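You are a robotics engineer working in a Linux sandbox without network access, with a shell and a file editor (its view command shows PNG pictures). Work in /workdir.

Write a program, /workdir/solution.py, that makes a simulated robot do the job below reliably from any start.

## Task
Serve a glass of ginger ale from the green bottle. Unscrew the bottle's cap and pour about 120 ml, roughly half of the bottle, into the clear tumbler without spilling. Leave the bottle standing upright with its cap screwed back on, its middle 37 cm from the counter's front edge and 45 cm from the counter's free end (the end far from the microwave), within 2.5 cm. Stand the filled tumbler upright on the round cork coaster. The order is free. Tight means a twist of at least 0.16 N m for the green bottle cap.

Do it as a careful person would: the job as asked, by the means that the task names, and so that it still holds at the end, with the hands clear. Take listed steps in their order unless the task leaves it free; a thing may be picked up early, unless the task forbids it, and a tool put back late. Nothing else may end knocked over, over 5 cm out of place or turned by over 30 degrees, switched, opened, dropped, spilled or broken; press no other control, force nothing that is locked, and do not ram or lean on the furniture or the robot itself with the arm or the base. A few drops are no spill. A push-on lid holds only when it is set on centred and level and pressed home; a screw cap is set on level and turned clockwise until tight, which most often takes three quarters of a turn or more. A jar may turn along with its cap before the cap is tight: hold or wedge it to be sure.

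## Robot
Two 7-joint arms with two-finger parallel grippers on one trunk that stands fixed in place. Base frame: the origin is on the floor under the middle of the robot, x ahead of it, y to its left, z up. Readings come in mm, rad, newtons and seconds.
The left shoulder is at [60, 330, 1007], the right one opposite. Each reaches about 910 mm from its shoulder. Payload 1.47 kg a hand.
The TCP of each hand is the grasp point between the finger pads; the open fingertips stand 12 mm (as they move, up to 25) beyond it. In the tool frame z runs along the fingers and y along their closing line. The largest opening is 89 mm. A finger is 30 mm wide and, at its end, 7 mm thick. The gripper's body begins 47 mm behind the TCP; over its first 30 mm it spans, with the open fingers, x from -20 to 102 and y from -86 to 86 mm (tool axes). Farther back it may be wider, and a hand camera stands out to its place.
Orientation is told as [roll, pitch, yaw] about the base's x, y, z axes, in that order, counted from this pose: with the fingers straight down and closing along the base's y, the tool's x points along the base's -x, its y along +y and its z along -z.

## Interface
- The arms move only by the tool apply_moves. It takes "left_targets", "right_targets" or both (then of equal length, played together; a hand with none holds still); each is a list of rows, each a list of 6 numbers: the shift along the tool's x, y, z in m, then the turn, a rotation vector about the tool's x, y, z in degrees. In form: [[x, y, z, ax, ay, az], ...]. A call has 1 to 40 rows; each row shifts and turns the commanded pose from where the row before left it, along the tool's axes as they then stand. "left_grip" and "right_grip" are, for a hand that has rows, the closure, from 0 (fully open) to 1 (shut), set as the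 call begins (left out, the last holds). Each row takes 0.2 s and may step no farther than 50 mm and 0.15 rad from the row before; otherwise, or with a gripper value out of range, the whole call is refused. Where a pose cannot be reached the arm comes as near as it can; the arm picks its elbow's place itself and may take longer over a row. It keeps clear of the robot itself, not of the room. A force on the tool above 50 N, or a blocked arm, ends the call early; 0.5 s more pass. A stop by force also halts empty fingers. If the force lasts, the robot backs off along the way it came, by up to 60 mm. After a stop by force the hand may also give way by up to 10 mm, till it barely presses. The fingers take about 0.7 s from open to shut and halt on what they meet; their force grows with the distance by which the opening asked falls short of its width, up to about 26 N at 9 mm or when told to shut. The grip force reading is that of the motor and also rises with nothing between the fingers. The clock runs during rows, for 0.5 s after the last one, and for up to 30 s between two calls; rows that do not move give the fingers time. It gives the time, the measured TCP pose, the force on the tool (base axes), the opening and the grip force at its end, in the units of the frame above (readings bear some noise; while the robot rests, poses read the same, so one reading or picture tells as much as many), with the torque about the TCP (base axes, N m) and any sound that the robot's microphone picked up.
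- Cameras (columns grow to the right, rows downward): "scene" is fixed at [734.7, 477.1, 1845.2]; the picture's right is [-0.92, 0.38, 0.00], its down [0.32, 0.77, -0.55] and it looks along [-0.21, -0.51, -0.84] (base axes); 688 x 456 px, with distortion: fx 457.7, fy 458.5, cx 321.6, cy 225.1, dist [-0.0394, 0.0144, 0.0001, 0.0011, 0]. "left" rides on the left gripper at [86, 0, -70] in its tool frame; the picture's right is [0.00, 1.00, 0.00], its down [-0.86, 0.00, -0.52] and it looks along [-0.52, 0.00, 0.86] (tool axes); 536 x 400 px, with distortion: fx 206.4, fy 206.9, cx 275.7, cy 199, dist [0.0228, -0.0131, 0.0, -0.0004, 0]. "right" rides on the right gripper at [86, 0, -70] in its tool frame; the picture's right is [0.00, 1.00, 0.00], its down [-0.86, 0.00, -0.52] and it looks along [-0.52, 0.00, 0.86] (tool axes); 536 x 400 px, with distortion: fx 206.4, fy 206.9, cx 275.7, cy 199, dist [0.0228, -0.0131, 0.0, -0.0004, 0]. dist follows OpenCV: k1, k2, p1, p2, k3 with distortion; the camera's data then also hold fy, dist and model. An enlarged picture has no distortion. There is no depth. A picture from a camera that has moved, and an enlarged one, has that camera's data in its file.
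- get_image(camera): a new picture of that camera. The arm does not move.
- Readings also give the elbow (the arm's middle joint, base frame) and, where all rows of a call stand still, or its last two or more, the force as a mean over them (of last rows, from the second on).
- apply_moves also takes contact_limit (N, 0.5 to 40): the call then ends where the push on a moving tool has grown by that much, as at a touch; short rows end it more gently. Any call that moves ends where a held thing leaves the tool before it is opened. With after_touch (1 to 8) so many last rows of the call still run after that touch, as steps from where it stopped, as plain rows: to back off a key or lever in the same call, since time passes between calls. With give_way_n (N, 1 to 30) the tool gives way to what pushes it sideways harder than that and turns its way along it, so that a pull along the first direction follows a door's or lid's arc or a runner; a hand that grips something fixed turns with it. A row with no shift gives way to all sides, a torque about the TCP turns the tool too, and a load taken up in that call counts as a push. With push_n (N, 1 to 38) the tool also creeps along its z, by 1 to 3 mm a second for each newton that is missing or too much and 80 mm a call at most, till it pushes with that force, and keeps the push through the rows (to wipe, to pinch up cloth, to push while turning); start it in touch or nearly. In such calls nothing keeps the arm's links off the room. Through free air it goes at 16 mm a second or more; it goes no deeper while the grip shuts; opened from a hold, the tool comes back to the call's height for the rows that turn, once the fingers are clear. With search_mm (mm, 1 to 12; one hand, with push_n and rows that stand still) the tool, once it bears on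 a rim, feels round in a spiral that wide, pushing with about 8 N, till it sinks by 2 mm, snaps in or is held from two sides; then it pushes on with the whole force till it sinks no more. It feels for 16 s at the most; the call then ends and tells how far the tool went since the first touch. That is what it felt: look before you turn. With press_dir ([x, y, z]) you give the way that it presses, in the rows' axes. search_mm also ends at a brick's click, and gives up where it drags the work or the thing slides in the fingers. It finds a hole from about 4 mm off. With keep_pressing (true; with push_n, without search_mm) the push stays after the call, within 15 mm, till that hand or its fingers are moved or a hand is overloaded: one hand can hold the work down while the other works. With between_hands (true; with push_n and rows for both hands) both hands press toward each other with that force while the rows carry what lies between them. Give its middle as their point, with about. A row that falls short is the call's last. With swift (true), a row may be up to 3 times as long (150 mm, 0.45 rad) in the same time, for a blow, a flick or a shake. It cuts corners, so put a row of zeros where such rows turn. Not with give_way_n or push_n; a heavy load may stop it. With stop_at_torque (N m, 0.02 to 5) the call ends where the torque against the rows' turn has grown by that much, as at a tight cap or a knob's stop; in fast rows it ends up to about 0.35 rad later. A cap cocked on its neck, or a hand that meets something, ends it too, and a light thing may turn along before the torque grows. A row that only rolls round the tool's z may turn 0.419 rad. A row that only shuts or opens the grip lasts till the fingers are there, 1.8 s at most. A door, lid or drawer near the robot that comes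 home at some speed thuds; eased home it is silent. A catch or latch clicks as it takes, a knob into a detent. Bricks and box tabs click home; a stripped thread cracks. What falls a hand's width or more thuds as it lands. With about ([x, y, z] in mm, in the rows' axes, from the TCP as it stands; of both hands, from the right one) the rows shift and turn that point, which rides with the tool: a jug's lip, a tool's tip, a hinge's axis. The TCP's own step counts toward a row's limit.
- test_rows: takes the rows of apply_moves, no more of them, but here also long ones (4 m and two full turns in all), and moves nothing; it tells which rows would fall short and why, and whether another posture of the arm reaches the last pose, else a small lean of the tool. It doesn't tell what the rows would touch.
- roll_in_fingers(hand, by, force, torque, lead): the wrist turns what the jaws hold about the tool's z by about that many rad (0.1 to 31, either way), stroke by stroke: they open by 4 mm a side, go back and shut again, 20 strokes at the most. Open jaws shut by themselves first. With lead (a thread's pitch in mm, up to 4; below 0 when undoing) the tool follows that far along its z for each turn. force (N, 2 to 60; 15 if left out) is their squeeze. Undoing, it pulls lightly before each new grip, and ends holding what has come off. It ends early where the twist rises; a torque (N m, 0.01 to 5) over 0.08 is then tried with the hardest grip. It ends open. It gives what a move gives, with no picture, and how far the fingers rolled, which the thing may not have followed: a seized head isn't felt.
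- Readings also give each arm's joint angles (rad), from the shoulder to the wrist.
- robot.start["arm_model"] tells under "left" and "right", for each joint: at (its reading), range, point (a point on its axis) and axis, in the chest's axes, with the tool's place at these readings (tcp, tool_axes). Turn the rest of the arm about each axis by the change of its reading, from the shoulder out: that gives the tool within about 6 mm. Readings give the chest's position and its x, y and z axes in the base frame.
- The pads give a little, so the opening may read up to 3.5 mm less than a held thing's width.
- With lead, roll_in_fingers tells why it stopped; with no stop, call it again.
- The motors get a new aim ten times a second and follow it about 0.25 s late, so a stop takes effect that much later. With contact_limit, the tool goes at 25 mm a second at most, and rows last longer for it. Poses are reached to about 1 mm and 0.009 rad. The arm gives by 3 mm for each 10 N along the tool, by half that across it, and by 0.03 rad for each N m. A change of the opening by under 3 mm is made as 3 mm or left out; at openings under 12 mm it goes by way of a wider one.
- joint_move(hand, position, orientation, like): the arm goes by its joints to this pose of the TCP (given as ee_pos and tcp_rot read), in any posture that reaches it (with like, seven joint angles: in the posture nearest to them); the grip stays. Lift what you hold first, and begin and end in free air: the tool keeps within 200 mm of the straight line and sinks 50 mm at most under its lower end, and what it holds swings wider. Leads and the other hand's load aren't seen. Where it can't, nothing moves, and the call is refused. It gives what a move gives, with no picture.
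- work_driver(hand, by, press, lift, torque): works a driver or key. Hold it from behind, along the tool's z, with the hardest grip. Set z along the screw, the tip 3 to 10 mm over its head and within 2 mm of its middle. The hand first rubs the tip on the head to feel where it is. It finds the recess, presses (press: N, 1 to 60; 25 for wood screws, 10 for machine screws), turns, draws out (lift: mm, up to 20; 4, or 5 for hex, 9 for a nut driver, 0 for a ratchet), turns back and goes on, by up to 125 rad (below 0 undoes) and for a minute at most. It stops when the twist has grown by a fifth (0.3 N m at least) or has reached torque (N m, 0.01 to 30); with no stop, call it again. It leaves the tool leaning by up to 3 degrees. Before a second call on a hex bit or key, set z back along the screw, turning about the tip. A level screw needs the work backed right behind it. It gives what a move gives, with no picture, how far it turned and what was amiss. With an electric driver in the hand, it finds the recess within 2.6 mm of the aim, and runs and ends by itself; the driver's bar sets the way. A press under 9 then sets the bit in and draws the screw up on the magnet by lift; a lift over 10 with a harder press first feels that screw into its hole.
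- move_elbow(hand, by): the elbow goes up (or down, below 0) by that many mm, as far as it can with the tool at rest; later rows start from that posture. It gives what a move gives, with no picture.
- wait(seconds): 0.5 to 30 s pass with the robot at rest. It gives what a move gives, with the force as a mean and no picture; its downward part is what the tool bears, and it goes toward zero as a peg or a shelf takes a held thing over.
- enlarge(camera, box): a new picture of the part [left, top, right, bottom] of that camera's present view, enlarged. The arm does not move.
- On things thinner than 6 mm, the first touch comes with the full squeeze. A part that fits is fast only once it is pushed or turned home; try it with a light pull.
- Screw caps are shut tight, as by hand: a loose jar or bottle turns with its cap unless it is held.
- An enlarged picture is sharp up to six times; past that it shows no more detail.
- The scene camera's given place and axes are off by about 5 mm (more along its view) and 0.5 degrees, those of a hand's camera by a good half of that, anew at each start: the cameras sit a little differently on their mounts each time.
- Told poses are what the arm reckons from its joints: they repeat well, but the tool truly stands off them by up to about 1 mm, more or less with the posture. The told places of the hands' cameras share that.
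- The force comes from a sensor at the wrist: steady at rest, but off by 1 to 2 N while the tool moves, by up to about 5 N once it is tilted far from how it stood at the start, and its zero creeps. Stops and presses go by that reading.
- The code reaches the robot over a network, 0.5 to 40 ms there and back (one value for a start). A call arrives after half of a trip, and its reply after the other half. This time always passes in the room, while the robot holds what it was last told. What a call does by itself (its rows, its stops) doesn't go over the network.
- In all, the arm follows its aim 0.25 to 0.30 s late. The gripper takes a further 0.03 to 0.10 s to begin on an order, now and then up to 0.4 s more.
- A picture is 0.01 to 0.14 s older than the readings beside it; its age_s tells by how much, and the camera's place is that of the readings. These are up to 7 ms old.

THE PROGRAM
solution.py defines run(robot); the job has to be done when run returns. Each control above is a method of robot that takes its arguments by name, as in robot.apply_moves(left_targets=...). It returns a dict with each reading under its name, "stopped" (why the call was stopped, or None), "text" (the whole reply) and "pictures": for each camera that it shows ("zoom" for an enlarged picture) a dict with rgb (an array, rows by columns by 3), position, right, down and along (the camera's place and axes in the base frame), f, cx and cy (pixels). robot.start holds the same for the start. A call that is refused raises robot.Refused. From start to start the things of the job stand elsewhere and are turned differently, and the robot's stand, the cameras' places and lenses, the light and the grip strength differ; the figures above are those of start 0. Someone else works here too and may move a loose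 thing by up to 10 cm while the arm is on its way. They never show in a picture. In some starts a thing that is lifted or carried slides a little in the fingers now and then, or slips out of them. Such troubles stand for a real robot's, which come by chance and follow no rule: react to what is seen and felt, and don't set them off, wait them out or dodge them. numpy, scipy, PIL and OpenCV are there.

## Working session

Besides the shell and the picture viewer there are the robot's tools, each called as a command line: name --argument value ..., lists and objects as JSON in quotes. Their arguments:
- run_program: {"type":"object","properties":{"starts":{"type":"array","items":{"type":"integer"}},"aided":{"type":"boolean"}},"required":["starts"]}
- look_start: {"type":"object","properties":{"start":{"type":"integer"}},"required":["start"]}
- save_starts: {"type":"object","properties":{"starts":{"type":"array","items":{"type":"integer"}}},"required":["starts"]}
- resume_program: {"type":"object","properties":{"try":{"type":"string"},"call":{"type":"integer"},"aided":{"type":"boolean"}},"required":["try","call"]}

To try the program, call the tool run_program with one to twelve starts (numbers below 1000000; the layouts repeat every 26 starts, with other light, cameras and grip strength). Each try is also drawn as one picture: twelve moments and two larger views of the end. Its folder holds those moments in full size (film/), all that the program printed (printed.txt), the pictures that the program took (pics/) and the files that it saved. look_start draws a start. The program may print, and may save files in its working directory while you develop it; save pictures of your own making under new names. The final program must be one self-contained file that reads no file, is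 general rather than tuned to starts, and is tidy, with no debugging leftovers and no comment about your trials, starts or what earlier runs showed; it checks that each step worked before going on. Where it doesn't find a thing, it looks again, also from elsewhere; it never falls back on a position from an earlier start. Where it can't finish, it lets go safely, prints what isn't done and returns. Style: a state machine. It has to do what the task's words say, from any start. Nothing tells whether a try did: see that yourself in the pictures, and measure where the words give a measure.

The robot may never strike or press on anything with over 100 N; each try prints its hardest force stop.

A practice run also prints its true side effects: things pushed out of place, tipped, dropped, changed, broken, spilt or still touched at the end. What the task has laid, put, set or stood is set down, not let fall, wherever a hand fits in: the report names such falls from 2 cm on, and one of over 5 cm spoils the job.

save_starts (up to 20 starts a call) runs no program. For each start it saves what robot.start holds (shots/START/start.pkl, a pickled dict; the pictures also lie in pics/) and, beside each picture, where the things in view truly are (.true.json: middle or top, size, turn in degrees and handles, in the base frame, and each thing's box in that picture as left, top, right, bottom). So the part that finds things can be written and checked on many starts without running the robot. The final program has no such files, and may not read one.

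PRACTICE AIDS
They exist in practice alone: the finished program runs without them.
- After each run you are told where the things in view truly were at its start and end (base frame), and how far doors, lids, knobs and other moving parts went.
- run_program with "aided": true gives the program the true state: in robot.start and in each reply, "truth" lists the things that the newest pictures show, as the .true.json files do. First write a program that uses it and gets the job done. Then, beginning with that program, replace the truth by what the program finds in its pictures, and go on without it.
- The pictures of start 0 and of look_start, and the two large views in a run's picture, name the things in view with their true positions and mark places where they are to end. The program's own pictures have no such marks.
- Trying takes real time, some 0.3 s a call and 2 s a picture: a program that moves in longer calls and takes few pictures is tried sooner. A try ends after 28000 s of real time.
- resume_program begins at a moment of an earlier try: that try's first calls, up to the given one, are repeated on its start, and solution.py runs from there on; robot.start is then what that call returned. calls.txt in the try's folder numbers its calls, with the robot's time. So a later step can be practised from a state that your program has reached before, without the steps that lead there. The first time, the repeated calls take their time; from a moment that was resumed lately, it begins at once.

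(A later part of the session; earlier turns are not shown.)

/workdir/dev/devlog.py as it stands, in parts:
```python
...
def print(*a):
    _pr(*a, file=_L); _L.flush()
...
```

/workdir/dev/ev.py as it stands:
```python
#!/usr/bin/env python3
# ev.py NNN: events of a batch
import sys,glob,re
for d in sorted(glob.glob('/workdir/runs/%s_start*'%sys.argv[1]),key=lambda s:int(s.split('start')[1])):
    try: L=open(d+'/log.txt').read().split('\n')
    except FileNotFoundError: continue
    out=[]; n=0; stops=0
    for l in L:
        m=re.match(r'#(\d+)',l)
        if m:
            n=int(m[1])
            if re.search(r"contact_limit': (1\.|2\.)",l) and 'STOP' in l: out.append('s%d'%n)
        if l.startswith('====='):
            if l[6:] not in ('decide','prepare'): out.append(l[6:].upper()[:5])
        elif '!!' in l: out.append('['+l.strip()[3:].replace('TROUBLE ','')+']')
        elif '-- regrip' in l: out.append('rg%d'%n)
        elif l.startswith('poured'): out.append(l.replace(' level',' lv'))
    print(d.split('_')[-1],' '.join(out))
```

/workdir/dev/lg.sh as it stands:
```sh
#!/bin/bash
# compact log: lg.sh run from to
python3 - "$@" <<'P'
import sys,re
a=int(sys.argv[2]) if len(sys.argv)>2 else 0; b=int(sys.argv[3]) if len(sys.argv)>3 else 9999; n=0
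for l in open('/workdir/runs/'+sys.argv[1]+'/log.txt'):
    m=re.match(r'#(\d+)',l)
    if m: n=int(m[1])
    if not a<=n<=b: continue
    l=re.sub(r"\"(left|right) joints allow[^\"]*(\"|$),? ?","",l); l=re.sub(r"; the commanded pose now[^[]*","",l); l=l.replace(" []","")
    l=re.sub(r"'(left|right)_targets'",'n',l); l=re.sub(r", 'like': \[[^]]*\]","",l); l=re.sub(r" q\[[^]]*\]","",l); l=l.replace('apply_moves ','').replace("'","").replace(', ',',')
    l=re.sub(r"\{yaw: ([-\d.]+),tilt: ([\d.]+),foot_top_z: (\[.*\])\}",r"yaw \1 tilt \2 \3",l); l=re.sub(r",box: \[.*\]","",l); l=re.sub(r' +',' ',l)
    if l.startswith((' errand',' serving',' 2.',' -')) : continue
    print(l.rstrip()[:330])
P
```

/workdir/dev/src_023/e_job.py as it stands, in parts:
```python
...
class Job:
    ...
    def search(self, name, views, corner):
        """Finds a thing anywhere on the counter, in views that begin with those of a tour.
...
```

run_program --starts '[58,64,50,51,65,66,68,69,70,71,72,73]' --aided true

```text
start 58: the program ran to its end; ended at 609 s after 306 calls; force stops 0; side effects: none; picture: runs/023_start58/film.png
truly, at the start (base frame, mm): green bottle middle [684.0, -417.0, 999.0], turned -129.0 degrees; tumbler middle [538.0, -206.0, 971.0], turned 46.0 degrees; counter top top [735.0, 120.0, 925.0], turned 0.0 degrees; coaster middle [440.0, -31.0, 928.0], turned -160.0 degrees
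truly, at the end (base frame, mm): green bottle middle [755.0, -96.0, 999.0], turned -82.0 degrees; tumbler middle [432.0, -37.0, 977.0], turned 17.0 degrees; counter top top [735.0, 120.0, 925.0], turned 0.0 degrees; coaster middle [440.0, -31.0, 928.0], turned -160.0 degrees; soup can lid middle [550.0, 854.0, 1027.0], turned -10.0 degrees
truly, parts that move: top counter drawer slides from 0 (shut) to 400 (open) mm: 0 at the start, 0 to 0 on the way, 0 at the end
poured 121.6 level 105.5 V0 225.7
end t=608 real=2305 calls=306 setbacks=1 []

start 64: the program ran to its end; ended at 473 s after 214 calls; force stops 0; side effects: none; picture: runs/023_start64/film.png
truly, at the start (base frame, mm): green bottle middle [816.0, -112.0, 999.0], turned -55.0 degrees; tumbler middle [570.0, 135.0, 971.0], turned -92.0 degrees; counter top top [685.0, 70.0, 925.0], turned 0.0 degrees; coaster middle [386.0, 220.0, 928.0], turned 173.0 degrees
truly, at the end (base frame, mm): green bottle middle [705.0, -149.0, 999.0], turned -24.0 degrees; tumbler middle [387.0, 219.0, 977.0], turned -89.0 degrees; counter top top [685.0, 70.0, 925.0], turned 0.0 degrees; coaster middle [386.0, 220.0, 928.0], turned 173.0 degrees; green bottle cap middle [705.0, -149.0, 1070.0], turned -111.0 degrees; pill bottle cap middle [850.0, 239.0, 1044.0], turned 0.0 degrees; pill bottle middle [850.0, 239.0, 986.0], turned 0.0 degrees; second counter drawer middle [553.0, 330.0, 773.0], slid to 0.0 (shut 0.0, open 400.0); juice bottle cap middle [786.0, 803.0, 1094.0], turned -4.0 degrees; top counter drawer middle [553.0, -270.0, 773.0], slid to 0.0 (shut 0.0, open 400.0)
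truly, parts that move: top counter drawer slides from 0 (shut) to 400 (open) mm: 0 at the start, 0 to 0 on the way, 0 at the end; second counter drawer slides from 0 (shut) to 400 (open) mm: 0 at the start, 0 to 0 on the way, 0 at the end
poured 120.3 level 105.5 V0 226.0
end t=470 real=1649 calls=214 setbacks=0 []

start 50: the program ran to its end; ended at 503 s after 223 calls; force stops 0; side effects: none; picture: runs/023_start50/film.png
truly, at the start (base frame, mm): green bottle middle [683.0, -244.0, 999.0], turned -22.0 degrees; tumbler middle [729.0, -44.0, 971.0], turned -26.0 degrees; counter top top [685.0, -30.0, 925.0], turned 0.0 degrees; coaster middle [395.0, 112.0, 928.0], turned 144.0 degrees; green bottle cap middle [683.0, -244.0, 1070.0], turned -22.0 degrees
truly, at the end (base frame, mm): green bottle middle [704.0, -247.0, 999.0], turned -69.0 degrees; tumbler middle [397.0, 113.0, 977.0], turned -27.0 degrees; counter top top [685.0, -30.0, 925.0], turned 0.0 degrees; coaster middle [395.0, 112.0, 928.0], turned 144.0 degrees; green bottle cap middle [704.0, -247.0, 1070.0], turned -159.0 degrees; pill bottle cap middle [850.0, 135.0, 1044.0], turned 0.0 degrees; pill bottle middle [850.0, 135.0, 986.0], turned 0.0 degrees
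truly, parts that move: soup can ring pull turns from 0 (shut) to 90 (open) degrees: -0 at the start, -0 to -0 on the way, -0 at the end
poured 121.0 level 105.25 V0 224.0
end t=503 real=1750 calls=223 setbacks=0 []

start 51: the program ran to its end; ended at 495 s after 208 calls; force stops 0; side effects: none; picture: runs/023_start51/film.png
truly, at the start (base frame, mm): green bottle middle [785.0, -201.0, 999.0], turned -130.0 degrees; tumbler middle [479.0, -198.0, 971.0], turned 158.0 degrees; counter top top [685.0, 70.0, 925.0], turned 0.0 degrees; coaster middle [523.0, 283.0, 928.0], turned -87.0 degrees
truly, at the end (base frame, mm): green bottle middle [703.0, -146.0, 999.0], turned -114.0 degrees; tumbler middle [524.0, 280.0, 977.0], turned 171.0 degrees; counter top top [685.0, 70.0, 925.0], turned 0.0 degrees; coaster middle [523.0, 283.0, 928.0], turned -87.0 degrees; soup can lid middle [500.0, 804.0, 1027.0], turned -10.0 degrees; soup can middle [500.0, 804.0, 976.0], turned -10.0 degrees
poured 120.0 level 105.5 V0 224.3
end t=494 real=1675 calls=208 setbacks=1 []

start 65: the program ran to its end; ended at 442 s after 201 calls; force stops 0; side effects: none; picture: runs/023_start65/film.png
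truly, at the start (base frame, mm): green bottle middle [736.0, -147.0, 999.0], turned 74.0 degrees; tumbler middle [579.0, 65.0, 971.0], turned 42.0 degrees; counter top top [735.0, 120.0, 925.0], turned 0.0 degrees; coaster middle [723.0, 191.0, 928.0], turned -92.0 degrees
truly, at the end (base frame, mm): green bottle middle [752.0, -101.0, 999.0], turned 56.0 degrees; tumbler middle [722.0, 193.0, 977.0], turned 27.0 degrees; counter top top [735.0, 120.0, 925.0], turned 0.0 degrees; coaster middle [723.0, 191.0, 928.0], turned -92.0 degrees
truly, parts that move: top counter drawer slides from 0 (shut) to 400 (open) mm: 0 at the start, 0 to 0 on the way, 0 at the end
poured 120.7 level 105.25 V0 224.3
end t=441 real=1546 calls=201 setbacks=0 []

start 66: the program ran to its end; ended at 505 s after 252 calls; force stops 0; side effects: none; picture: runs/023_start66/film.png
truly, at the start (base frame, mm): green bottle middle [729.0, -221.0, 999.0], turned -73.0 degrees; tumbler middle [597.0, -29.0, 971.0], turned -50.0 degrees; counter top top [735.0, 120.0, 925.0], turned 0.0 degrees; coaster middle [524.0, 162.0, 928.0], turned 24.0 degrees
truly, at the end (base frame, mm): green bottle middle [755.0, -99.0, 999.0], turned -77.0 degrees; tumbler middle [524.0, 161.0, 977.0], turned -36.0 degrees; counter top top [735.0, 120.0, 925.0], turned 0.0 degrees; coaster middle [524.0, 162.0, 928.0], turned 24.0 degrees
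truly, parts that move: top counter drawer slides from 0 (shut) to 400 (open) mm: 0 at the start, 0 to 0 on the way, 0 at the end; soup can ring pull turns from 0 (shut) to 90 (open) degrees: -0 at the start, -0 to -0 on the way, -0 at the end
poured 120.9 level 105.5 V0 225.1
end t=504 real=1689 calls=252 setbacks=1 []

start 68: the program ran to its end; ended at 461 s after 200 calls; force stops 0; side effects: none; picture: runs/023_start68/film.png
truly, at the start (base frame, mm): green bottle middle [897.0, -240.0, 999.0], turned -35.0 degrees; tumbler middle [559.0, -178.0, 971.0], turned -104.0 degrees; counter top top [735.0, 120.0, 925.0], turned 0.0 degrees; coaster middle [801.0, 101.0, 928.0], turned 24.0 degrees
truly, at the end (base frame, mm): green bottle middle [754.0, -102.0, 999.0], turned 44.0 degrees; tumbler middle [802.0, 100.0, 977.0], turned -106.0 degrees; counter top top [735.0, 120.0, 925.0], turned 0.0 degrees; coaster middle [801.0, 101.0, 928.0], turned 24.0 degrees
truly, parts that move: top counter drawer slides from 0 (shut) to 400 (open) mm: 0 at the start, 0 to 0 on the way, 0 at the end
poured 121.4 level 105.75 V0 227.2
end t=460 real=1582 calls=200 setbacks=0 []

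start 69: the program ran to its end; ended at 1441 s after 741 calls; force stops 0; side effects: green bottle/cap tipped; picture: runs/023_start69/film.png
truly, at the start (base frame, mm): green bottle middle [690.0, -135.0, 999.0], turned -156.0 degrees; tumbler middle [604.0, -241.0, 971.0], turned -5.0 degrees; counter top top [735.0, 120.0, 925.0], turned 0.0 degrees; coaster middle [621.0, 38.0, 928.0], turned -36.0 degrees; green bottle cap middle [690.0, -135.0, 1070.0], turned -156.0 degrees
truly, at the end (base frame, mm): green bottle middle [463.0, 62.0, 999.0], turned -144.0 degrees; tumbler middle [621.0, 36.0, 977.0], turned 19.0 degrees; counter top top [735.0, 120.0, 925.0], turned 0.0 degrees; coaster middle [621.0, 38.0, 928.0], turned -36.0 degrees; green bottle cap middle [538.0, 197.0, 940.0], turned -90.0 degrees; pill bottle cap middle [840.0, 200.0, 1044.0], turned 0.0 degrees; pill bottle middle [840.0, 200.0, 986.0], turned 0.0 degrees
truly, parts that move: top counter drawer slides from 0 (shut) to 400 (open) mm: 0 at the start, 0 to 0 on the way, 0 at the end
poured 124.8 level 105.0 V0 224.5
end t=1441 real=4829 calls=741 setbacks=5 ['the cap is not tight on the bottle', 'the bottle is not at its place']

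start 70: the program ran to its end; ended at 486 s after 211 calls; force stops 0; side effects: none; picture: runs/023_start70/film.png
truly, at the start (base frame, mm): green bottle middle [628.0, -244.0, 999.0], turned -70.0 degrees; tumbler middle [645.0, -40.0, 971.0], turned 71.0 degrees; counter top top [685.0, 70.0, 925.0], turned 0.0 degrees; coaster middle [531.0, 310.0, 928.0], turned -92.0 degrees; green bottle cap middle [628.0, -244.0, 1070.0], turned -70.0 degrees
truly, at the end (base frame, mm): green bottle middle [704.0, -150.0, 999.0], turned -50.0 degrees; tumbler middle [531.0, 308.0, 977.0], turned 68.0 degrees; counter top top [685.0, 70.0, 925.0], turned 0.0 degrees; coaster middle [531.0, 310.0, 928.0], turned -92.0 degrees; green bottle cap middle [704.0, -150.0, 1070.0], turned -147.0 degrees; pill bottle cap middle [850.0, 247.0, 1044.0], turned 0.0 degrees; pill bottle middle [850.0, 247.0, 986.0], turned 0.0 degrees; juice bottle cap middle [786.0, 803.0, 1094.0], turned -4.0 degrees
truly, parts that move: soup can ring pull turns from 0 (shut) to 90 (open) degrees: -0 at the start, -0 to -0 on the way, -0 at the end
poured 120.5 level 105.5 V0 225.3
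end t=483 real=1692 calls=211 setbacks=0 []

start 71: the program ran to its end; ended at 496 s after 212 calls; force stops 0; side effects: none; picture: runs/023_start71/film.png
truly, at the start (base frame, mm): green bottle middle [775.0, -333.0, 999.0], turned -90.0 degrees; tumbler middle [588.0, -300.0, 971.0], turned 25.0 degrees; counter top top [735.0, 70.0, 925.0], turned 0.0 degrees; coaster middle [610.0, -159.0, 928.0], turned -121.0 degrees
truly, at the end (base frame, mm): green bottle middle [754.0, -152.0, 999.0], turned -83.0 degrees; tumbler middle [611.0, -159.0, 977.0], turned 40.0 degrees; counter top top [735.0, 70.0, 925.0], turned 0.0 degrees; coaster middle [610.0, -159.0, 928.0], turned -121.0 degrees; green bottle cap middle [754.0, -152.0, 1070.0], turned -170.0 degrees; soup can ring pull middle [549.0, 796.0, 1029.0], turned to -0.0 degrees (shut 0.0, open 90.0); soup can lid middle [550.0, 804.0, 1027.0], turned -10.0 degrees; second counter drawer middle [603.0, 330.0, 773.0], slid to 0.0 (shut 0.0, open 400.0); top counter drawer middle [603.0, -270.0, 773.0], slid to 0.0 (shut 0.0, open 400.0); soup can middle [550.0, 804.0, 976.0], turned -10.0 degrees
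truly, parts that move: top counter drawer slides from 0 (shut) to 400 (open) mm: 0 at the start, 0 to 0 on the way, 0 at the end; second counter drawer slides from 0 (shut) to 400 (open) mm: 0 at the start, 0 to 0 on the way, 0 at the end; soup can ring pull turns from 0 (shut) to 90 (open) degrees: -0 at the start, -0 to -0 on the way, -0 at the end
poured 120.3 level 105.5 V0 225.0
end t=492 real=1764 calls=212 setbacks=0 []

start 72: the program ran to its end; ended at 451 s after 201 calls; force stops 0; side effects: none; picture: runs/023_start72/film.png
truly, at the start (base frame, mm): green bottle middle [709.0, -214.0, 999.0], turned 107.0 degrees; tumbler middle [481.0, 203.0, 971.0], turned 88.0 degrees; counter top top [685.0, 170.0, 925.0], turned 0.0 degrees; coaster middle [585.0, 54.0, 928.0], turned -157.0 degrees; pill bottle cap middle [755.0, 250.0, 1044.0], turned 0.0 degrees
truly, at the end (base frame, mm): green bottle middle [704.0, -50.0, 999.0], turned 109.0 degrees; tumbler middle [585.0, 52.0, 977.0], turned 76.0 degrees; counter top top [685.0, 170.0, 925.0], turned 0.0 degrees; coaster middle [585.0, 54.0, 928.0], turned -157.0 degrees
poured 120.9 level 105.5 V0 224.7
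end t=450 real=1619 calls=201 setbacks=0 []

start 73: the program ran to its end; ended at 491 s after 226 calls; force stops 0; side effects: none; picture: runs/023_start73/film.png
truly, at the start (base frame, mm): green bottle middle [651.0, 67.0, 999.0], turned -3.0 degrees; tumbler middle [478.0, -116.0, 971.0], turned 119.0 degrees; counter top top [735.0, 120.0, 925.0], turned 0.0 degrees; coaster middle [594.0, 491.0, 928.0], turned -81.0 degrees; green bottle cap middle [651.0, 67.0, 1070.0], turned -3.0 degrees
truly, at the end (base frame, mm): green bottle middle [754.0, -102.0, 999.0], turned 19.0 degrees; tumbler middle [594.0, 490.0, 977.0], turned 151.0 degrees; counter top top [735.0, 120.0, 925.0], turned 0.0 degrees; coaster middle [594.0, 491.0, 928.0], turned -81.0 degrees
truly, parts that move: top counter drawer slides from 0 (shut) to 400 (open) mm: 0 at the start, 0 to 0 on the way, 0 at the end
poured 121.4 level 105.25 V0 223.7
end t=491 real=1916 calls=226 setbacks=0 []
```

```bash
cd /workdir/dev; ./ev.py 023; grep -n "=====\|TROUBLE\|truth green bottle cap\|attitude" ../runs/023_start69/log.txt | cut -c1-170 | awk 'NR>12' | head -130
```

```text
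start50 SURVE TRANS HOLD UNCAP s62 POUR poured 121.0 lv 105.25 V0 224.0 PUT_B rg102 RECAP TRANS TRANS INSPE
start51 SURVE TRANS [#22 transfer the tumbler has moved by 73 mm] RECOV TRANS TRANS HOLD UNCAP s105 POUR poured 120.0 lv 105.5 V0 224.3 PUT_B rg145 RECAP TRANS INSPE
start58 SURVE TRANS [#22 transfer the tumbler does not show where it stood] RECOV TRANS s44 rg45 TRANS s78 rg79 HOLD UNCAP s121 POUR poured 121.6 lv 105.5 V0 225.7 PUT_B rg160 RECAP TRANS TRANS TRANS rg271 rg284 INSPE
start64 SURVE TRANS HOLD UNCAP s61 POUR poured 120.3 lv 105.5 V0 226.0 PUT_B rg101 RECAP TRANS TRANS INSPE
start65 SURVE TRANS TRANS HOLD UNCAP s98 POUR poured 120.7 lv 105.25 V0 224.3 PUT_B rg138 RECAP TRANS INSPE
start66 SURVE TRANS TRANS HOLD UNCAP s96 POUR [#113 pour the bottle has shifted in the fingers] PUT_B rg118 rg129 RECOV HOLD POUR poured 120.9 lv 105.5 V0 225.1 PUT_B rg188 RECAP TRANS INSPE
start68 SURVE TRANS TRANS HOLD UNCAP s97 POUR poured 121.4 lv 105.75 V0 227.2 PUT_B rg137 RECAP TRANS INSPE
start69 SURVE TRANS TRANS HOLD UNCAP s97 POUR poured 124.8 lv 105.0 V0 224.5 PUT_B rg137 RECAP [#162 recap the cap has not gone over the neck] RECOV [#163 recover the left hand has not arrived] RECOV s166 HOLD RECAP [#205 recap the left hand was stopped on its way] RECOV RIGHT [#222 right_cap the cap lies otherwise than was thought] RECOV RIGHT [#238 right_cap the left hand was stopped on its way] RECOV RIGHT s256 RIGHT s272 RIGHT s288 RIGHT s304 RIGHT s320 RIGHT s336 RIGHT s352 RIGHT s368 RIGHT s384 RIGHT s400 RIGHT s416 RIGHT s432 RIGHT s448 RIGHT s464 RIGHT s480 RIGHT s496 RIGHT s512 RIGHT s528 RIGHT s544 RIGHT s560 RIGHT s576 RIGHT s592 RIGHT s607 RIGHT s623 RIGHT s639 RIGHT s655 RIGHT s671 RIGHT s687 RIGHT s703 RIGHT s719 RIGHT s735 GIVE_
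start70 SURVE TRANS TRANS HOLD UNCAP s95 POUR poured 120.5 lv 105.5 V0 225.3 PUT_B rg135 RECAP TRANS INSPE
start71 SURVE TRANS TRANS HOLD UNCAP s98 POUR poured 120.3 lv 105.5 V0 225.0 PUT_B rg138 RECAP TRANS INSPE
start72 SURVE TRANS TRANS HOLD UNCAP s97 POUR poured 120.9 lv 105.5 V0 224.7 PUT_B rg137 RECAP TRANS INSPE
start73 SURVE TRANS TRANS HOLD UNCAP s87 POUR poured 121.4 lv 105.25 V0 223.7 PUT_B rg127 RECAP TRANS TRANS INSPE
136:===== prepare
140:===== hold
153:===== uncap
165:      truth green bottle cap [ 462.   62. 1082.] {'yaw': -83.0, 'tilt': 0, 'foot_top_z': [1075.0, 1090.0]}
167:      truth green bottle cap [ 461.   62. 1097.] {'yaw': -83.0, 'tilt': 0, 'foot_top_z': [1089.0, 1105.0]}
169:      truth green bottle cap [537. 197. 986.] {'yaw': 127.0, 'tilt': 1, 'foot_top_z': [978.0, 994.0]}
171:      truth green bottle cap [537. 197. 944.] {'yaw': 127.0, 'tilt': 1, 'foot_top_z': [936.0, 952.0]}
173:      truth green bottle cap [537. 197. 933.] {'yaw': 127.0, 'tilt': 1, 'foot_top_z': [925.0, 940.0]}
179:      attitude (array([536.26, 196.52, 925.43]), array([0., 0., 1.])) hollow -0.118
184:===== pour
239:===== put_back
258:===== recap
271:      attitude (array([536.39, 196.65, 925.43]), array([0., 0., 1.])) hollow -0.115
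275:      truth green bottle cap [536. 196. 933.] {'yaw': 127.0, 'tilt': 0, 'foot_top_z': [925.0, 940.0]}
279:      truth green bottle cap [535. 197. 933.] {'yaw': 127.0, 'tilt': 0, 'foot_top_z': [925.0, 940.0]}
281:      truth green bottle cap [ 461.   61. 1094.] {'yaw': 127.0, 'tilt': 1, 'foot_top_z': [1086.0, 1101.0]}
284:      truth green bottle cap [ 463.   62. 1082.] {'yaw': 135.0, 'tilt': 1, 'foot_top_z': [1074.0, 1089.0]}
286:      truth green bottle cap [ 463.   62. 1076.] {'yaw': 134.0, 'tilt': 0, 'foot_top_z': [1068.0, 1084.0]}
287:  !! #162 recap TROUBLE the cap has not gone over the neck
289:===== recover
291:      truth green bottle cap [535. 201. 934.] {'yaw': 46.0, 'tilt': 1, 'foot_top_z': [926.0, 941.0]}
292:  !! #163 recover TROUBLE the left hand has not arrived
294:===== recover
296:      truth green bottle cap [ 537.  198. 1010.] {'yaw': 44.0, 'tilt': 1, 'foot_top_z': [1002.0, 1017.0]}
298:      truth green bottle cap [537. 197. 940.] {'yaw': 44.0, 'tilt': 1, 'foot_top_z': [932.0, 948.0]}
300:      truth green bottle cap [537. 197. 933.] {'yaw': 44.0, 'tilt': 1, 'foot_top_z': [925.0, 940.0]}
306:      attitude (array([536.88, 196.52, 925.43]), array([0., 0., 1.])) hollow -0.119
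322:===== decide
326:===== prepare
330:===== hold
343:===== recap
356:      attitude (array([536.83, 196.77, 925.43]), array([0., 0., 1.])) hollow -0.115
360:      truth green bottle cap [536. 196. 933.] {'yaw': 45.0, 'tilt': 0, 'foot_top_z': [925.0, 940.0]}
364:      truth green bottle cap [536. 197. 933.] {'yaw': 45.0, 'tilt': 0, 'foot_top_z': [925.0, 940.0]}
366:      truth green bottle cap [509. 145. 933.] {'yaw': -97.0, 'tilt': 180, 'foot_top_z': [925.0, 940.0]}
367:  !! #205 recap TROUBLE the left hand was stopped on its way
369:===== recover
386:===== decide
390:===== prepare
394:===== right_cap
401:      attitude (array([509.1 , 146.48, 925.43]), array([-0., -0., -1.])) hollow 0.623
402:  !! #222 right_cap TROUBLE the cap lies otherwise than was thought
404:===== recover
416:===== decide
420:===== prepare
424:===== right_cap
431:      attitude (array([509.5 , 146.7 , 925.43]), array([-0., -0., -1.])) hollow 0.411
435:      truth green bottle cap [508. 145. 933.] {'yaw': -97.0, 'tilt': 180, 'foot_top_z': [925.0, 940.0]}
437:      truth green bottle cap [565. 223. 932.] {'yaw': -138.0, 'tilt': 180, 'foot_top_z': [925.0, 940.0]}
438:  !! #238 right_cap TROUBLE the left hand was stopped on its way
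440:===== recover
452:===== decide
456:===== prepare
460:===== right_cap
468:      attitude (array([564.28, 224.95, 925.43]), array([-0., -0., -1.])) hollow 0.525
473:      truth green bottle cap [538. 197. 951.] {'yaw': 91.0, 'tilt': 91, 'foot_top_z': [929.0, 972.0]}
475:      truth green bottle cap [538. 197. 940.] {'yaw': 91.0, 'tilt': 91, 'foot_top_z': [919.0, 962.0]}
477:      truth green bottle cap [538. 200. 940.] {'yaw': 90.0, 'tilt': 90, 'foot_top_z': [919.0, 962.0]}
482:      attitude (array([539.88, 200.54, 925.43]), array([1., 0., 0.])) hollow 0.352
485:===== decide
489:===== prepare
493:===== right_cap
500:      attitude (array([537.41, 198.67, 925.43]), array([1., 0., 0.])) hollow -0.022
505:      truth green bottle cap [538. 197. 953.] {'yaw': 90.0, 'tilt': 90, 'foot_top_z': [931.0, 974.0]}
507:      truth green bottle cap [538. 197. 940.] {'yaw': 90.0, 'tilt': 90, 'foot_top_z': [919.0, 962.0]}
509:      truth green bottle cap [538. 193. 940.] {'yaw': 90.0, 'tilt': 90, 'foot_top_z': [919.0, 962.0]}
514:      attitude (array([537.35, 191.87, 925.43]), array([1., 0., 0.])) hollow -0.024
517:===== decide
521:===== prepare
525:===== right_cap
532:      attitude (array([537.08, 191.74, 925.43]), array([1., 0., 0.])) hollow -0.022
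536:      truth green bottle cap [538. 192. 941.] {'yaw': 90.0, 'tilt': 90, 'foot_top_z': [920.0, 963.0]}
538:      truth green bottle cap [539. 197. 953.] {'yaw': 90.0, 'tilt': 90, 'foot_top_z': [932.0, 975.0]}
540:      truth green bottle cap [539. 197. 940.] {'yaw': 90.0, 'tilt': 90, 'foot_top_z': [919.0, 962.0]}
546:      attitude (array([538.93, 196.12, 925.43]), array([1., 0., 0.])) hollow -0.020
549:===== decide
553:===== prepare
557:===== right_cap
564:      attitude (array([538.66, 196.19, 925.43]), array([1., 0., 0.])) hollow -0.009
568:      truth green bottle cap [540. 195. 941.] {'yaw': 90.0, 'tilt': 89, 'foot_top_z': [919.0, 962.0]}
570:      truth green bottle cap [539. 197. 953.] {'yaw': 90.0, 'tilt': 89, 'foot_top_z': [932.0, 975.0]}
572:      truth green bottle cap [539. 197. 940.] {'yaw': 90.0, 'tilt': 89, 'foot_top_z': [919.0, 962.0]}
574:      truth green bottle cap [539. 191. 940.] {'yaw': 91.0, 'tilt': 90, 'foot_top_z': [920.0, 961.0]}
579:      attitude (array([538.93, 189.87, 925.43]), array([1., 0., 0.])) hollow -0.015
582:===== decide
586:===== prepare
590:===== right_cap
597:      attitude (array([538.91, 190.  , 925.43]), array([1., 0., 0.])) hollow -0.025
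601:      truth green bottle cap [539. 190. 942.] {'yaw': 90.0, 'tilt': 89, 'foot_top_z': [921.0, 964.0]}
603:      truth green bottle cap [539. 197. 954.] {'yaw': 90.0, 'tilt': 89, 'foot_top_z': [932.0, 975.0]}
605:      truth green bottle cap [538. 197. 940.] {'yaw': 90.0, 'tilt': 89, 'foot_top_z': [919.0, 962.0]}
607:      truth green bottle cap [538. 201. 940.] {'yaw': 91.0, 'tilt': 90, 'foot_top_z': [919.0, 961.0]}
612:      attitude (array([537.8 , 199.19, 925.43]), array([1., 0., 0.])) hollow -0.017
615:===== decide
619:===== prepare
623:===== right_cap
630:      attitude (array([537.78, 199.1 , 925.43]), array([1., 0., 0.])) hollow -0.025
634:      truth green bottle cap [538. 199. 941.] {'yaw': 89.0, 'tilt': 90, 'foot_top_z': [921.0, 962.0]}
636:      truth green bottle cap [539. 197. 954.] {'yaw': 88.0, 'tilt': 89, 'foot_top_z': [934.0, 974.0]}
638:      truth green bottle cap [538. 196. 940.] {'yaw': 88.0, 'tilt': 89, 'foot_top_z': [920.0, 961.0]}
640:      truth green bottle cap [538. 192. 940.] {'yaw': 90.0, 'tilt': 90, 'foot_top_z': [919.0, 962.0]}
645:      attitude (array([537.55, 190.99, 925.43]), array([1., 0., 0.])) hollow -0.025
648:===== decide
652:===== prepare
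656:===== right_cap
663:      attitude (array([537.47, 190.86, 925.43]), array([1., 0., 0.])) hollow -0.024
667:      truth green bottle cap [539. 191. 942.] {'yaw': 88.0, 'tilt': 90, 'foot_top_z': [922.0, 961.0]}
669:      truth green bottle cap [538. 196. 954.] {'yaw': 89.0, 'tilt': 90, 'foot_top_z': [934.0, 973.0]}
671:      truth green bottle cap [538. 197. 940.] {'yaw': 89.0, 'tilt': 90, 'foot_top_z': [920.0, 960.0]}
677:      attitude (array([537.8 , 195.45, 925.43]), array([1., 0., 0.])) hollow -0.018
680:===== decide
684:===== prepare
688:===== right_cap
695:      attitude (array([537.53, 195.52, 925.43]), array([1., 0., 0.])) hollow -0.014
699:      truth green bottle cap [537. 196. 940.] {'yaw': 89.0, 'tilt': 90, 'foot_top_z': [921.0, 960.0]}
701:      truth green bottle cap [539. 196. 953.] {'yaw': 88.0, 'tilt': 90, 'foot_top_z': [933.0, 972.0]}
703:      truth green bottle cap [539. 197. 940.] {'yaw': 88.0, 'tilt': 90, 'foot_top_z': [921.0, 960.0]}
709:      attitude (array([537.97, 194.8 , 925.43]), array([1., 0., 0.])) hollow -0.018
712:===== decide
716:===== prepare
720:===== right_cap
727:      attitude (array([537.87, 194.92, 925.43]), array([1., 0., 0.])) hollow -0.014
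731:      truth green bottle cap [539. 195. 941.] {'yaw': 87.0, 'tilt': 89, 'foot_top_z': [921.0, 961.0]}
733:      truth green bottle cap [539. 196. 954.] {'yaw': 87.0, 'tilt': 89, 'foot_top_z': [934.0, 973.0]}
735:      truth green bottle cap [539. 197. 940.] {'yaw': 87.0, 'tilt': 89, 'foot_top_z': [920.0, 960.0]}
741:      attitude (array([538.23, 194.99, 925.43]), array([1., 0., 0.])) hollow -0.020
744:===== decide
748:===== prepare
752:===== right_cap
759:      attitude (array([538.32, 195.06, 925.43]), array([1., 0., 0.])) hollow -0.009
```

```bash
cd /workdir/dev; ./lg.sh 023_start69 141 166 | cut -c1-330; ./lg.sh 023_start69 200 206 | cut -c1-330; ./lg.sh 023_start69 232 239 | cut -c1-330;  grep -n "^#205 \|^#238 \|^#162 " ../runs/023_start69/log.txt | cut -c150-900
```

```text
#141 t=293.6 (3s) enlarge {camera: right}
 find bottle 1 [([462.8,63.1,925.4],2.63),([460.9,59.4,925.4],2.08)]
#142 t=294.6 (2s) {n: 1,contact_limit: 4.0} | r p[462.5,63.2,986.7] w72.4 F[0.1,-0.4,0.9] T[-0.12,0.02,0.01]
#143 t=295.6 (3s) wait {seconds: 0.5} | l p[349.8,520.2,1215.7] w88.4 F[0.09,-0.29,0.3] T[0.03,0.01,-0.03] | r p[462.5,63.1,986.6] w72.4 F[0.12,-0.47,1.19] T[-0.19,0.03,0.02]
#144 t=297.2 (3s) {n: 1,right_grip: 1.0} | r p[462.4,63.1,986.7] w52.0 F[0.1,-0.52,1.27] T[-0.15,0.01,0.03]
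===== recap
#145 t=302.0 (11s) {n: 21,left_grip: 0.48} | l p[463.1,62.6,1135.2] w45.6 F[0.1,0.0,0.5] T[0.0,0.02,-0.02]
#146 t=302.0 (2s) enlarge {camera: left}
 neck [ 0.2 -0.2 0. ] 0.75
#147 t=304.3 (6s) {n: 8} | l p[463.3,62.7,1134.9] w45.6 F[0.0,-0.3,0.5] T[0.04,-0.01,-0.03]
#148 t=304.3 (3s) enlarge {camera: left}
 neck [ 0.72 -2.73 0. ] 0.47
 neck at [463.23 61.6 925.43]
#149 t=308.2 (9s) {n: 16} | l p[537.5,197.3,1117.8] w45.6 F[0.2,-0.4,0.5] T[0.05,0.03,-0.02]
#150 t=309.4 (3s) {n: 3,left_grip: 0.48} | l p[536.4,197.0,1003.4] w46.0 F[0.1,-0.2,0.4] T[0.01,0.01,-0.02]
#151 t=309.4 (2s) enlarge {camera: left}
 find cap 1 [([536.4,196.6,925.4],1.74)]
#152 t=309.4 (3s) enlarge {camera: left}
 attitude (array([536.39,196.65,925.43]),array([0.,0.,1.])) hollow -0.115
#153 t=312.1 (5s) {n: 1} | l p[537.2,196.2,982.7] w45.6 F[-0.1,-0.2,0.4] T[0.02,-0.02,-0.02]
#154 t=313.9 (4s) {n: 6,contact_limit: 3.0} | l p[536.3,196.8,953.1] w45.6 F[0.1,-0.1,0.6] T[0.02,0.03,-0.02]
#155 t=315.1 (3s) {n: 1,left_grip: 1.0} | l p[536.3,196.8,953.1] w30.0 F[0.12,-0.06,0.58] T[0.02,0.02,-0.02]
 truth green bottle cap [536. 196. 933.] yaw 127.0 tilt 0 [925.0,940.0]
#156 t=316.1 (2s) {n: 1,left_grip: 0.48} | l p[536.3,196.8,953.1] w46.4 F[0.12,-0.04,0.6] T[0.03,0.03,-0.02]
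#157 t=317.5 (3s) {n: 4} | l p[536.2,197.0,953.1] w46.4 F[0.0,-0.3,0.5] T[0.05,0.0,-0.03]
#158 t=319.0 (4s) {n: 1,left_grip: 1.0} | l p[536.2,196.9,953.1] w30.0 F[0.02,-0.38,0.56] T[0.06,0.02,-0.03]
 truth green bottle cap [535. 197. 933.] yaw 127.0 tilt 0 [925.0,940.0]
#159 t=327.6 (27s) {n: 40} | l p[462.0,61.3,1118.7] w30.0 F[0.1,-0.3,0.4] T[0.04,0.0,-0.04]
 truth green bottle cap [ 461. 61. 1094.] yaw 127.0 tilt 1 [1086.0,1101.0]
#160 t=328.4 (4s) {n: 1} | l p[462.1,61.3,1118.6] w30.0 F[0.2,-0.5,0.2] T[0.08,0.02,-0.02]
#161 t=329.6 (3s) {n: 3,contact_limit: 5.0} | l p[463.4,61.7,1106.8] w30.0 F[-0.1,-0.3,0.5] T[0.03,-0.02,-0.03]
 truth green bottle cap [ 463. 62. 1082.] yaw 135.0 tilt 1 [1074.0,1089.0]
#162 t=347.1 (51s) {n: 2,push_n: 8.0,search_mm: 4.0} | l p[463.8,62.1,1101.4] w30.0 F[-0.11,-0.24,8.09] T[0.02,0.1,-0.04] [the left tool went since the first touch: [0.5,0.1,0.1]]
 truth green bottle cap [ 463. 62. 1076.] yaw 134.0 tilt 0 [1068.0,1084.0]
 !! #162 recap TROUBLE the cap has not gone over the neck
recap: the cap has not gone over the neck
===== recover
#163 t=355.1 (23s) {n: 37} | l p[536.0,200.4,958.6] w30.0 F[0.1,-0.5,0.5] T[0.07,0.0,-0.02]
 truth green bottle cap [535. 201. 934.] yaw 46.0 tilt 1 [926.0,941.0]
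 !! #163 recover TROUBLE the left hand has not arrived
recover: the left hand has not arrived
===== recover
#164 t=363.7 (25s) {n: 40} | l p[537.6,197.5,1035.0] w30.0 F[0.1,-0.4,0.5] T[0.06,0.0,-0.03]
 truth green bottle cap [ 537. 198. 1010.] yaw 44.0 tilt 1 [1002.0,1017.0]
#165 t=365.3 (5s) {n: 5} | l p[537.6,197.2,965.0] w30.0 F[-0.1,-0.3,0.3] T[0.05,-0.01,-0.03]
 truth green bottle cap [537. 197. 940.] yaw 44.0 tilt 1 [932.0,948.0]
#166 t=366.9 (4s) {n: 7,contact_limit: 2.5} | l p[538.0,197.0,957.9] w30.0 F[-0.3,-0.1,0.9] T[0.01,-0.02,-0.02] STOP stopped in row 5 (left hand): the force on the tool changed by as much as was asked["stopped in row 5 (left hand): the force on the tool changed by as much as was asked
 truth green bottle cap [537. 197. 933.] yaw 44.0 tilt 1 [925.0,940.0]
#200 t=408.5 (3s) {n: 6,contact_limit: 3.0} | l p[536.4,197.0,952.0] w45.6 F[-0.1,0.0,0.5] T[0.0,-0.02,-0.03]
#201 t=409.4 (2s) {n: 1,left_grip: 1.0} | l p[536.2,197.1,952.8] w30.0 F[-0.01,0.02,0.7] T[-0.02,-0.02,-0.03]
 truth green bottle cap [536. 196. 933.] yaw 45.0 tilt 0 [925.0,940.0]
#202 t=410.4 (2s) {n: 1,left_grip: 0.48} | l p[536.2,197.1,952.7] w46.0 F[-0.04,0.07,0.67] T[-0.01,-0.02,-0.03]
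#203 t=411.8 (4s) {n: 4} | l p[536.6,197.3,952.6] w46.0 F[0.0,-0.1,0.3] T[0.0,-0.01,-0.02]
#204 t=413.4 (4s) {n: 1,left_grip: 1.0} | l p[536.5,197.2,952.5] w30.4 F[-0.13,-0.07,0.4] T[0.0,-0.02,-0.02]
 truth green bottle cap [536. 197. 933.] yaw 45.0 tilt 0 [925.0,940.0]
#205 t=416.0 (6s) {n: 40} | l p[536.0,195.6,1097.4] w0.0 F[0.1,0.0,0.3] T[0.0,0.01,-0.02] STOP stopped in row 11 (left hand): the held thing left the tool; the commanded pose is now the measured one [heard: thud,stopped in row 11 (left hand): the held thing left the tool; the commanded pose is now the measured one]
 truth green bottle cap [509. 145. 933.] yaw -97.0 tilt 180 [925.0,940.0]
 !! #205 recap TROUBLE the left hand was stopped on its way
recap: the left hand was stopped on its way
===== recover
#206 t=417.2 (2s) {n: 1,left_grip: 0.48} | l p[536.0,195.7,1097.4] w46.0 F[-0.06,-0.01,0.42] T[0.01,-0.04,-0.02]
#232 t=460.3 (3s) {n: 4,left_grip: 0.48} | l p[516.7,160.5,1002.2] w46.4 F[-0.8,0.6,1.3] T[0.11,-0.14,0.1]
#233 t=460.3 (2s) enlarge {camera: left}
 find cap 1 [([509.5,146.7,925.4],1.76)]
#234 t=460.3 (2s) enlarge {camera: left}
 attitude (array([509.5 ,146.7 ,925.43]),array([-0.,-0.,-1.])) hollow 0.411
#235 t=462.8 (4s) {n: 1} | l p[517.6,159.5,982.2] w46.4 F[-0.5,0.4,1.3] T[0.13,-0.11,0.05]
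#236 t=464.6 (4s) {n: 6,contact_limit: 3.0} | l p[517.6,160.4,952.6] w46.4 F[-0.6,0.5,1.4] T[0.14,-0.12,0.05]
#237 t=465.8 (3s) {n: 1,left_grip: 1.0} | l p[517.6,160.5,952.9] w29.6 F[-0.64,0.44,1.37] T[0.13,-0.12,0.07]
 truth green bottle cap [508. 145. 933.] yaw -97.0 tilt 180 [925.0,940.0]
#238 t=469.8 (11s) {n: 17} | l p[520.9,215.1,967.4] w0.0 F[-0.5,0.2,0.7] T[-0.02,-0.01,-0.05] STOP stopped in row 17 (left hand): the held thing left the tool; the commanded pose is now the measured one [stopped in row 17 (left hand): the held thing left the tool; the commanded pose is now the measured one]
 truth green bottle cap [565. 223. 932.] yaw -138.0 tilt 180 [925.0,940.0]
 !! #238 right_cap TROUBLE the left hand was stopped on its way
right_cap: the left hand was stopped on its way
===== recover
#239 t=470.9 (3s) {n: 1,left_grip: 0.48} | l p[520.8,215.0,967.5] w45.6 F[-0.52,0.2,0.56] T[-0.03,-0.02,-0.05]
, 0.1, -0.04] q[0.67, 0.02, -0.09, 1.63, 0.0, 1.48, 1.55]  ["left joints allow a turn about the tool's z of: [4.538, -1.396]", 'the left tool went since the first touch: [0.5, 0.1, 0.1]']
, 0.02, 1.48, 1.24] STOP stopped in row 11 (left hand): the held thing left the tool; the commanded pose is now the measured one ["left joints allow a turn about the tool's z of: [4.189, -1.745]", 'heard: thud', 'stopped in row 11 (left hand): the held thing left the tool; the commanded pose is now the measured one']
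, 2.45, -0.4, 0.51, -2.24] STOP stopped in row 17 (left hand): the held thing left the tool; the commanded pose is now the measured one ["left joints allow a turn about the tool's z of: [0.873, -6.283]", 'stopped in row 17 (left hand): the held thing left the tool; the commanded pose is now the measured one']
```

```bash
cd /workdir/dev; for f in ../runs/02[0-3]*/log.txt; do python3 - $f <<'E'
import sys,re
L=open(sys.argv[1]).read().split('\n')
for i,l in enumerate(L):
    if "'search_mm'" in l:
        p=re.search(r'p\[(.*?)\]',l)[1]; t=re.findall(r"(searched.*?|felt.*?)['\"]",l)
        nx=[x for x in L[i+1:i+8] if 'roll_in' in x]
        print(sys.argv[1].split('/')[-2],p,[re.search(r'p\[(.*?)\]',x)[1] for x in nx],l[l.index('q['):].split(']',1)[1][:200])
E
done | cut -c1-330
```

```text
020_start22 462.4, 87.8, 1095.5 ['462.0, 88.2, 1089.1']   ["left joints allow a turn about the tool's z of: [4.538, -1.396]", 'the left tool went since the first touch: [0.7, -0.3, 0.0]']
020_start24 495.4, 62.5, 1096.5 ['495.3, 62.7, 1090.1']   ["left joints allow a turn about the tool's z of: [4.538, -1.571]", 'the left tool went since the first touch: [0.5, -0.5, 0.0]']
020_start42 521.9, 152.6, 1094.2 ['520.6, 153.1, 1089.1']   ["left joints allow a turn about the tool's z of: [4.538, -1.396]", 'the left tool went since the first touch: [1.0, 0.0, 0.1]']
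020_start46 463.2, 0.6, 1096.0 ['463.7, 0.2, 1092.0']   ["left joints allow a turn about the tool's z of: [4.538, -1.571]", 'the left tool went since the first touch: [0.2, -0.5, 0.0]']
020_start47 491.9, 63.5, 1094.9 ['491.6, 63.4, 1090.7']   ["left joints allow a turn about the tool's z of: [4.538, -1.571]", 'the left tool went since the first touch: [0.3, 0.0, 0.0]']
020_start48 463.0, 89.7, 1095.7 ['463.7, 90.3, 1090.7']   ["left joints allow a turn about the tool's z of: [4.538, -1.396]", 'the left tool went since the first touch: [-0.1, -0.1, 0.0]']
020_start49 463.5, 89.8, 1095.8 ['463.5, 90.8, 1091.3']   ["left joints allow a turn about the tool's z of: [4.538, -1.396]", 'the left tool went since the first touch: [0.3, 0.2, 0.1]']
020_start52 429.9, 181.6, 1095.1 ['430.8, 182.5, 1091.3']   ["left joints allow a turn about the tool's z of: [5.76, -1.571]", 'the left tool went since the first touch: [-0.1, -0.4, 0.1]']
020_start53 494.0, 63.5, 1095.1 ['492.8, 62.2, 1089.8']   ["left joints allow a turn about the tool's z of: [4.538, -1.571]", 'the left tool went since the first touch: [1.3, 2.3, 0.1]']
020_start54 461.8, 90.5, 1086.9 ['463.1, 90.3, 1083.0']   ["left joints allow a turn about the tool's z of: [4.538, -1.396]", 'the left tool went since the first touch: [-2.9, 0.3, 0.1]']
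020_start55 493.6, 120.3, 1095.3 ['493.0, 120.0, 1089.3']   ["left joints allow a turn about the tool's z of: [4.538, -1.396]", 'the left tool went since the first touch: [0.5, -0.1, 0.0]']
022_start22 461.4, 87.7, 1091.6 ['461.5, 87.0, 1086.6']   ["left joints allow a turn about the tool's z of: [4.538, -1.396]", 'the left tool went since the first touch: [-0.5, 1.2, 0.0]']
022_start40 491.1, 30.8, 1094.8 ['491.1, 30.9, 1089.4']   ["left joints allow a turn about the tool's z of: [4.538, -1.571]", 'the left tool went since the first touch: [0.4, -0.3, 0.0]']
022_start42 518.7, 155.3, 1096.2 ['521.4, 155.1, 1090.5']   ["left joints allow a turn about the tool's z of: [4.538, -1.396]", 'the left tool went since the first touch: [-3.2, 0.6, 0.2]']
022_start47 491.4, 64.7, 1096.4 ['492.1, 64.0, 1091.9']   ["left joints allow a turn about the tool's z of: [4.538, -1.571]", 'the left tool went since the first touch: [-1.4, 1.5, 0.1]']
022_start55 524.3, 91.5, 1095.9 ['524.0, 91.4, 1091.0']   ["left joints allow a turn about the tool's z of: [4.538, -1.571]", 'the left tool went since the first touch: [0.7, 0.0, 0.0]']
022_start58 497.8, 58.1, 1098.0 ['497.6, 58.3, 1092.7']   ["left joints allow a turn about the tool's z of: [4.538, -1.571]", 'the left tool went since the first touch: [0.3, 0.0, 0.0]']
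022_start59 458.6, 34.3, 1095.4 ['458.5, 34.0, 1091.1']   ["left joints allow a turn about the tool's z of: [4.538, -1.396]", 'the left tool went since the first touch: [-0.8, 0.8, 0.0]']
022_start61 490.6, 31.4, 1095.1 ['490.6, 30.9, 1090.3']  STOP stopped in row 2 (left hand): it sank and bears again, or is held from two sides; the commanded pose is now the measured one ["left joints allow a turn about the tool's z of: [4.538, -1.571]", '
022_start62 460.8, 62.6, 1096.5 ['461.1, 63.4, 1090.3']   ["left joints allow a turn about the tool's z of: [4.538, -1.396]", 'the left tool went since the first touch: [0.3, -0.4, 0.0]']
022_start63 521.8, 181.3, 1095.4 ['522.0, 181.1, 1091.5']   ["left joints allow a turn about the tool's z of: [4.538, -1.396]", 'the left tool went since the first touch: [0.1, 0.2, -0.1]']
022_start64 463.2, 60.2, 1095.9 ['462.9, 60.0, 1091.4']   ["left joints allow a turn about the tool's z of: [4.538, -1.396]", 'the left tool went since the first touch: [0.2, 0.2, 0.1]']
022_start8 492.3, 60.4, 1095.1 ['491.8, 60.6, 1090.8']   ["left joints allow a turn about the tool's z of: [4.538, -1.396]", 'the left tool went since the first touch: [0.0, -0.2, -0.1]']
023_start50 494.5, 63.0, 1096.1 ['494.2, 63.6, 1092.1']  STOP stopped in row 2 (left hand): it sank and bears again, or is held from two sides; the commanded pose is now the measured one ["left joints allow a turn about the tool's z of: [4.538, -1.571]", '
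023_start51 459.4, 182.2, 1096.8 ['459.4, 182.9, 1091.9']  STOP stopped in row 2 (left hand): it sank and bears again, or is held from two sides; the commanded pose is now the measured one ["left joints allow a turn about the tool's z of: [4.712, -1.396]", '
023_start58 498.6, 59.3, 1095.2 ['498.4, 58.5, 1090.0']   ["left joints allow a turn about the tool's z of: [4.538, -1.571]", 'the left tool went since the first touch: [0.6, -0.4, 0.0]']
023_start64 464.7, 59.3, 1095.5 ['464.4, 59.7, 1090.1']   ["left joints allow a turn about the tool's z of: [4.538, -1.396]", 'the left tool went since the first touch: [0.6, -0.1, 0.1]']
023_start65 552.7, 210.7, 1094.1 ['553.3, 211.9, 1088.4']  STOP stopped in row 2 (left hand): it sank and bears again, or is held from two sides; the commanded pose is now the measured one ["left joints allow a turn about the tool's z of: [4.538, -1.571]", '
023_start66 489.1, 33.7, 1092.0 ['488.3, 33.4, 1087.5']   ["left joints allow a turn about the tool's z of: [4.538, -1.571]", 'the left tool went since the first touch: [1.1, 0.1, 0.1]']
023_start68 520.8, 150.9, 1095.2 ['520.8, 151.5, 1090.4']  STOP stopped in row 2 (left hand): it sank and bears again, or is held from two sides; the commanded pose is now the measured one ["left joints allow a turn about the tool's z of: [4.538, -1.396]", '
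023_start69 463.8, 62.1, 1101.4 []   ["left joints allow a turn about the tool's z of: [4.538, -1.396]", 'the left tool went since the first touch: [0.5, 0.1, 0.1]']
023_start70 461.8, 182.8, 1095.3 ['461.6, 181.0, 1090.5']   ["left joints allow a turn about the tool's z of: [4.712, -1.396]", 'the left tool went since the first touch: [-0.2, 1.7, 0.0]']
023_start71 496.8, 58.6, 1096.5 ['496.2, 58.5, 1092.6']   ["left joints allow a turn about the tool's z of: [4.538, -1.571]", 'the left tool went since the first touch: [0.2, -0.2, 0.1]']
023_start72 462.8, 3.4, 1095.6 ['462.7, 3.5, 1091.9']   ["left joints allow a turn about the tool's z of: [4.538, -1.571]", 'the left tool went since the first touch: [0.1, 0.2, 0.1]']
023_start73 490.4, 120.0, 1094.9 ['489.8, 119.3, 1090.7']   ["left joints allow a turn about the tool's z of: [4.538, -1.396]", 'the left tool went since the first touch: [0.4, -0.4, 0.0]']
```

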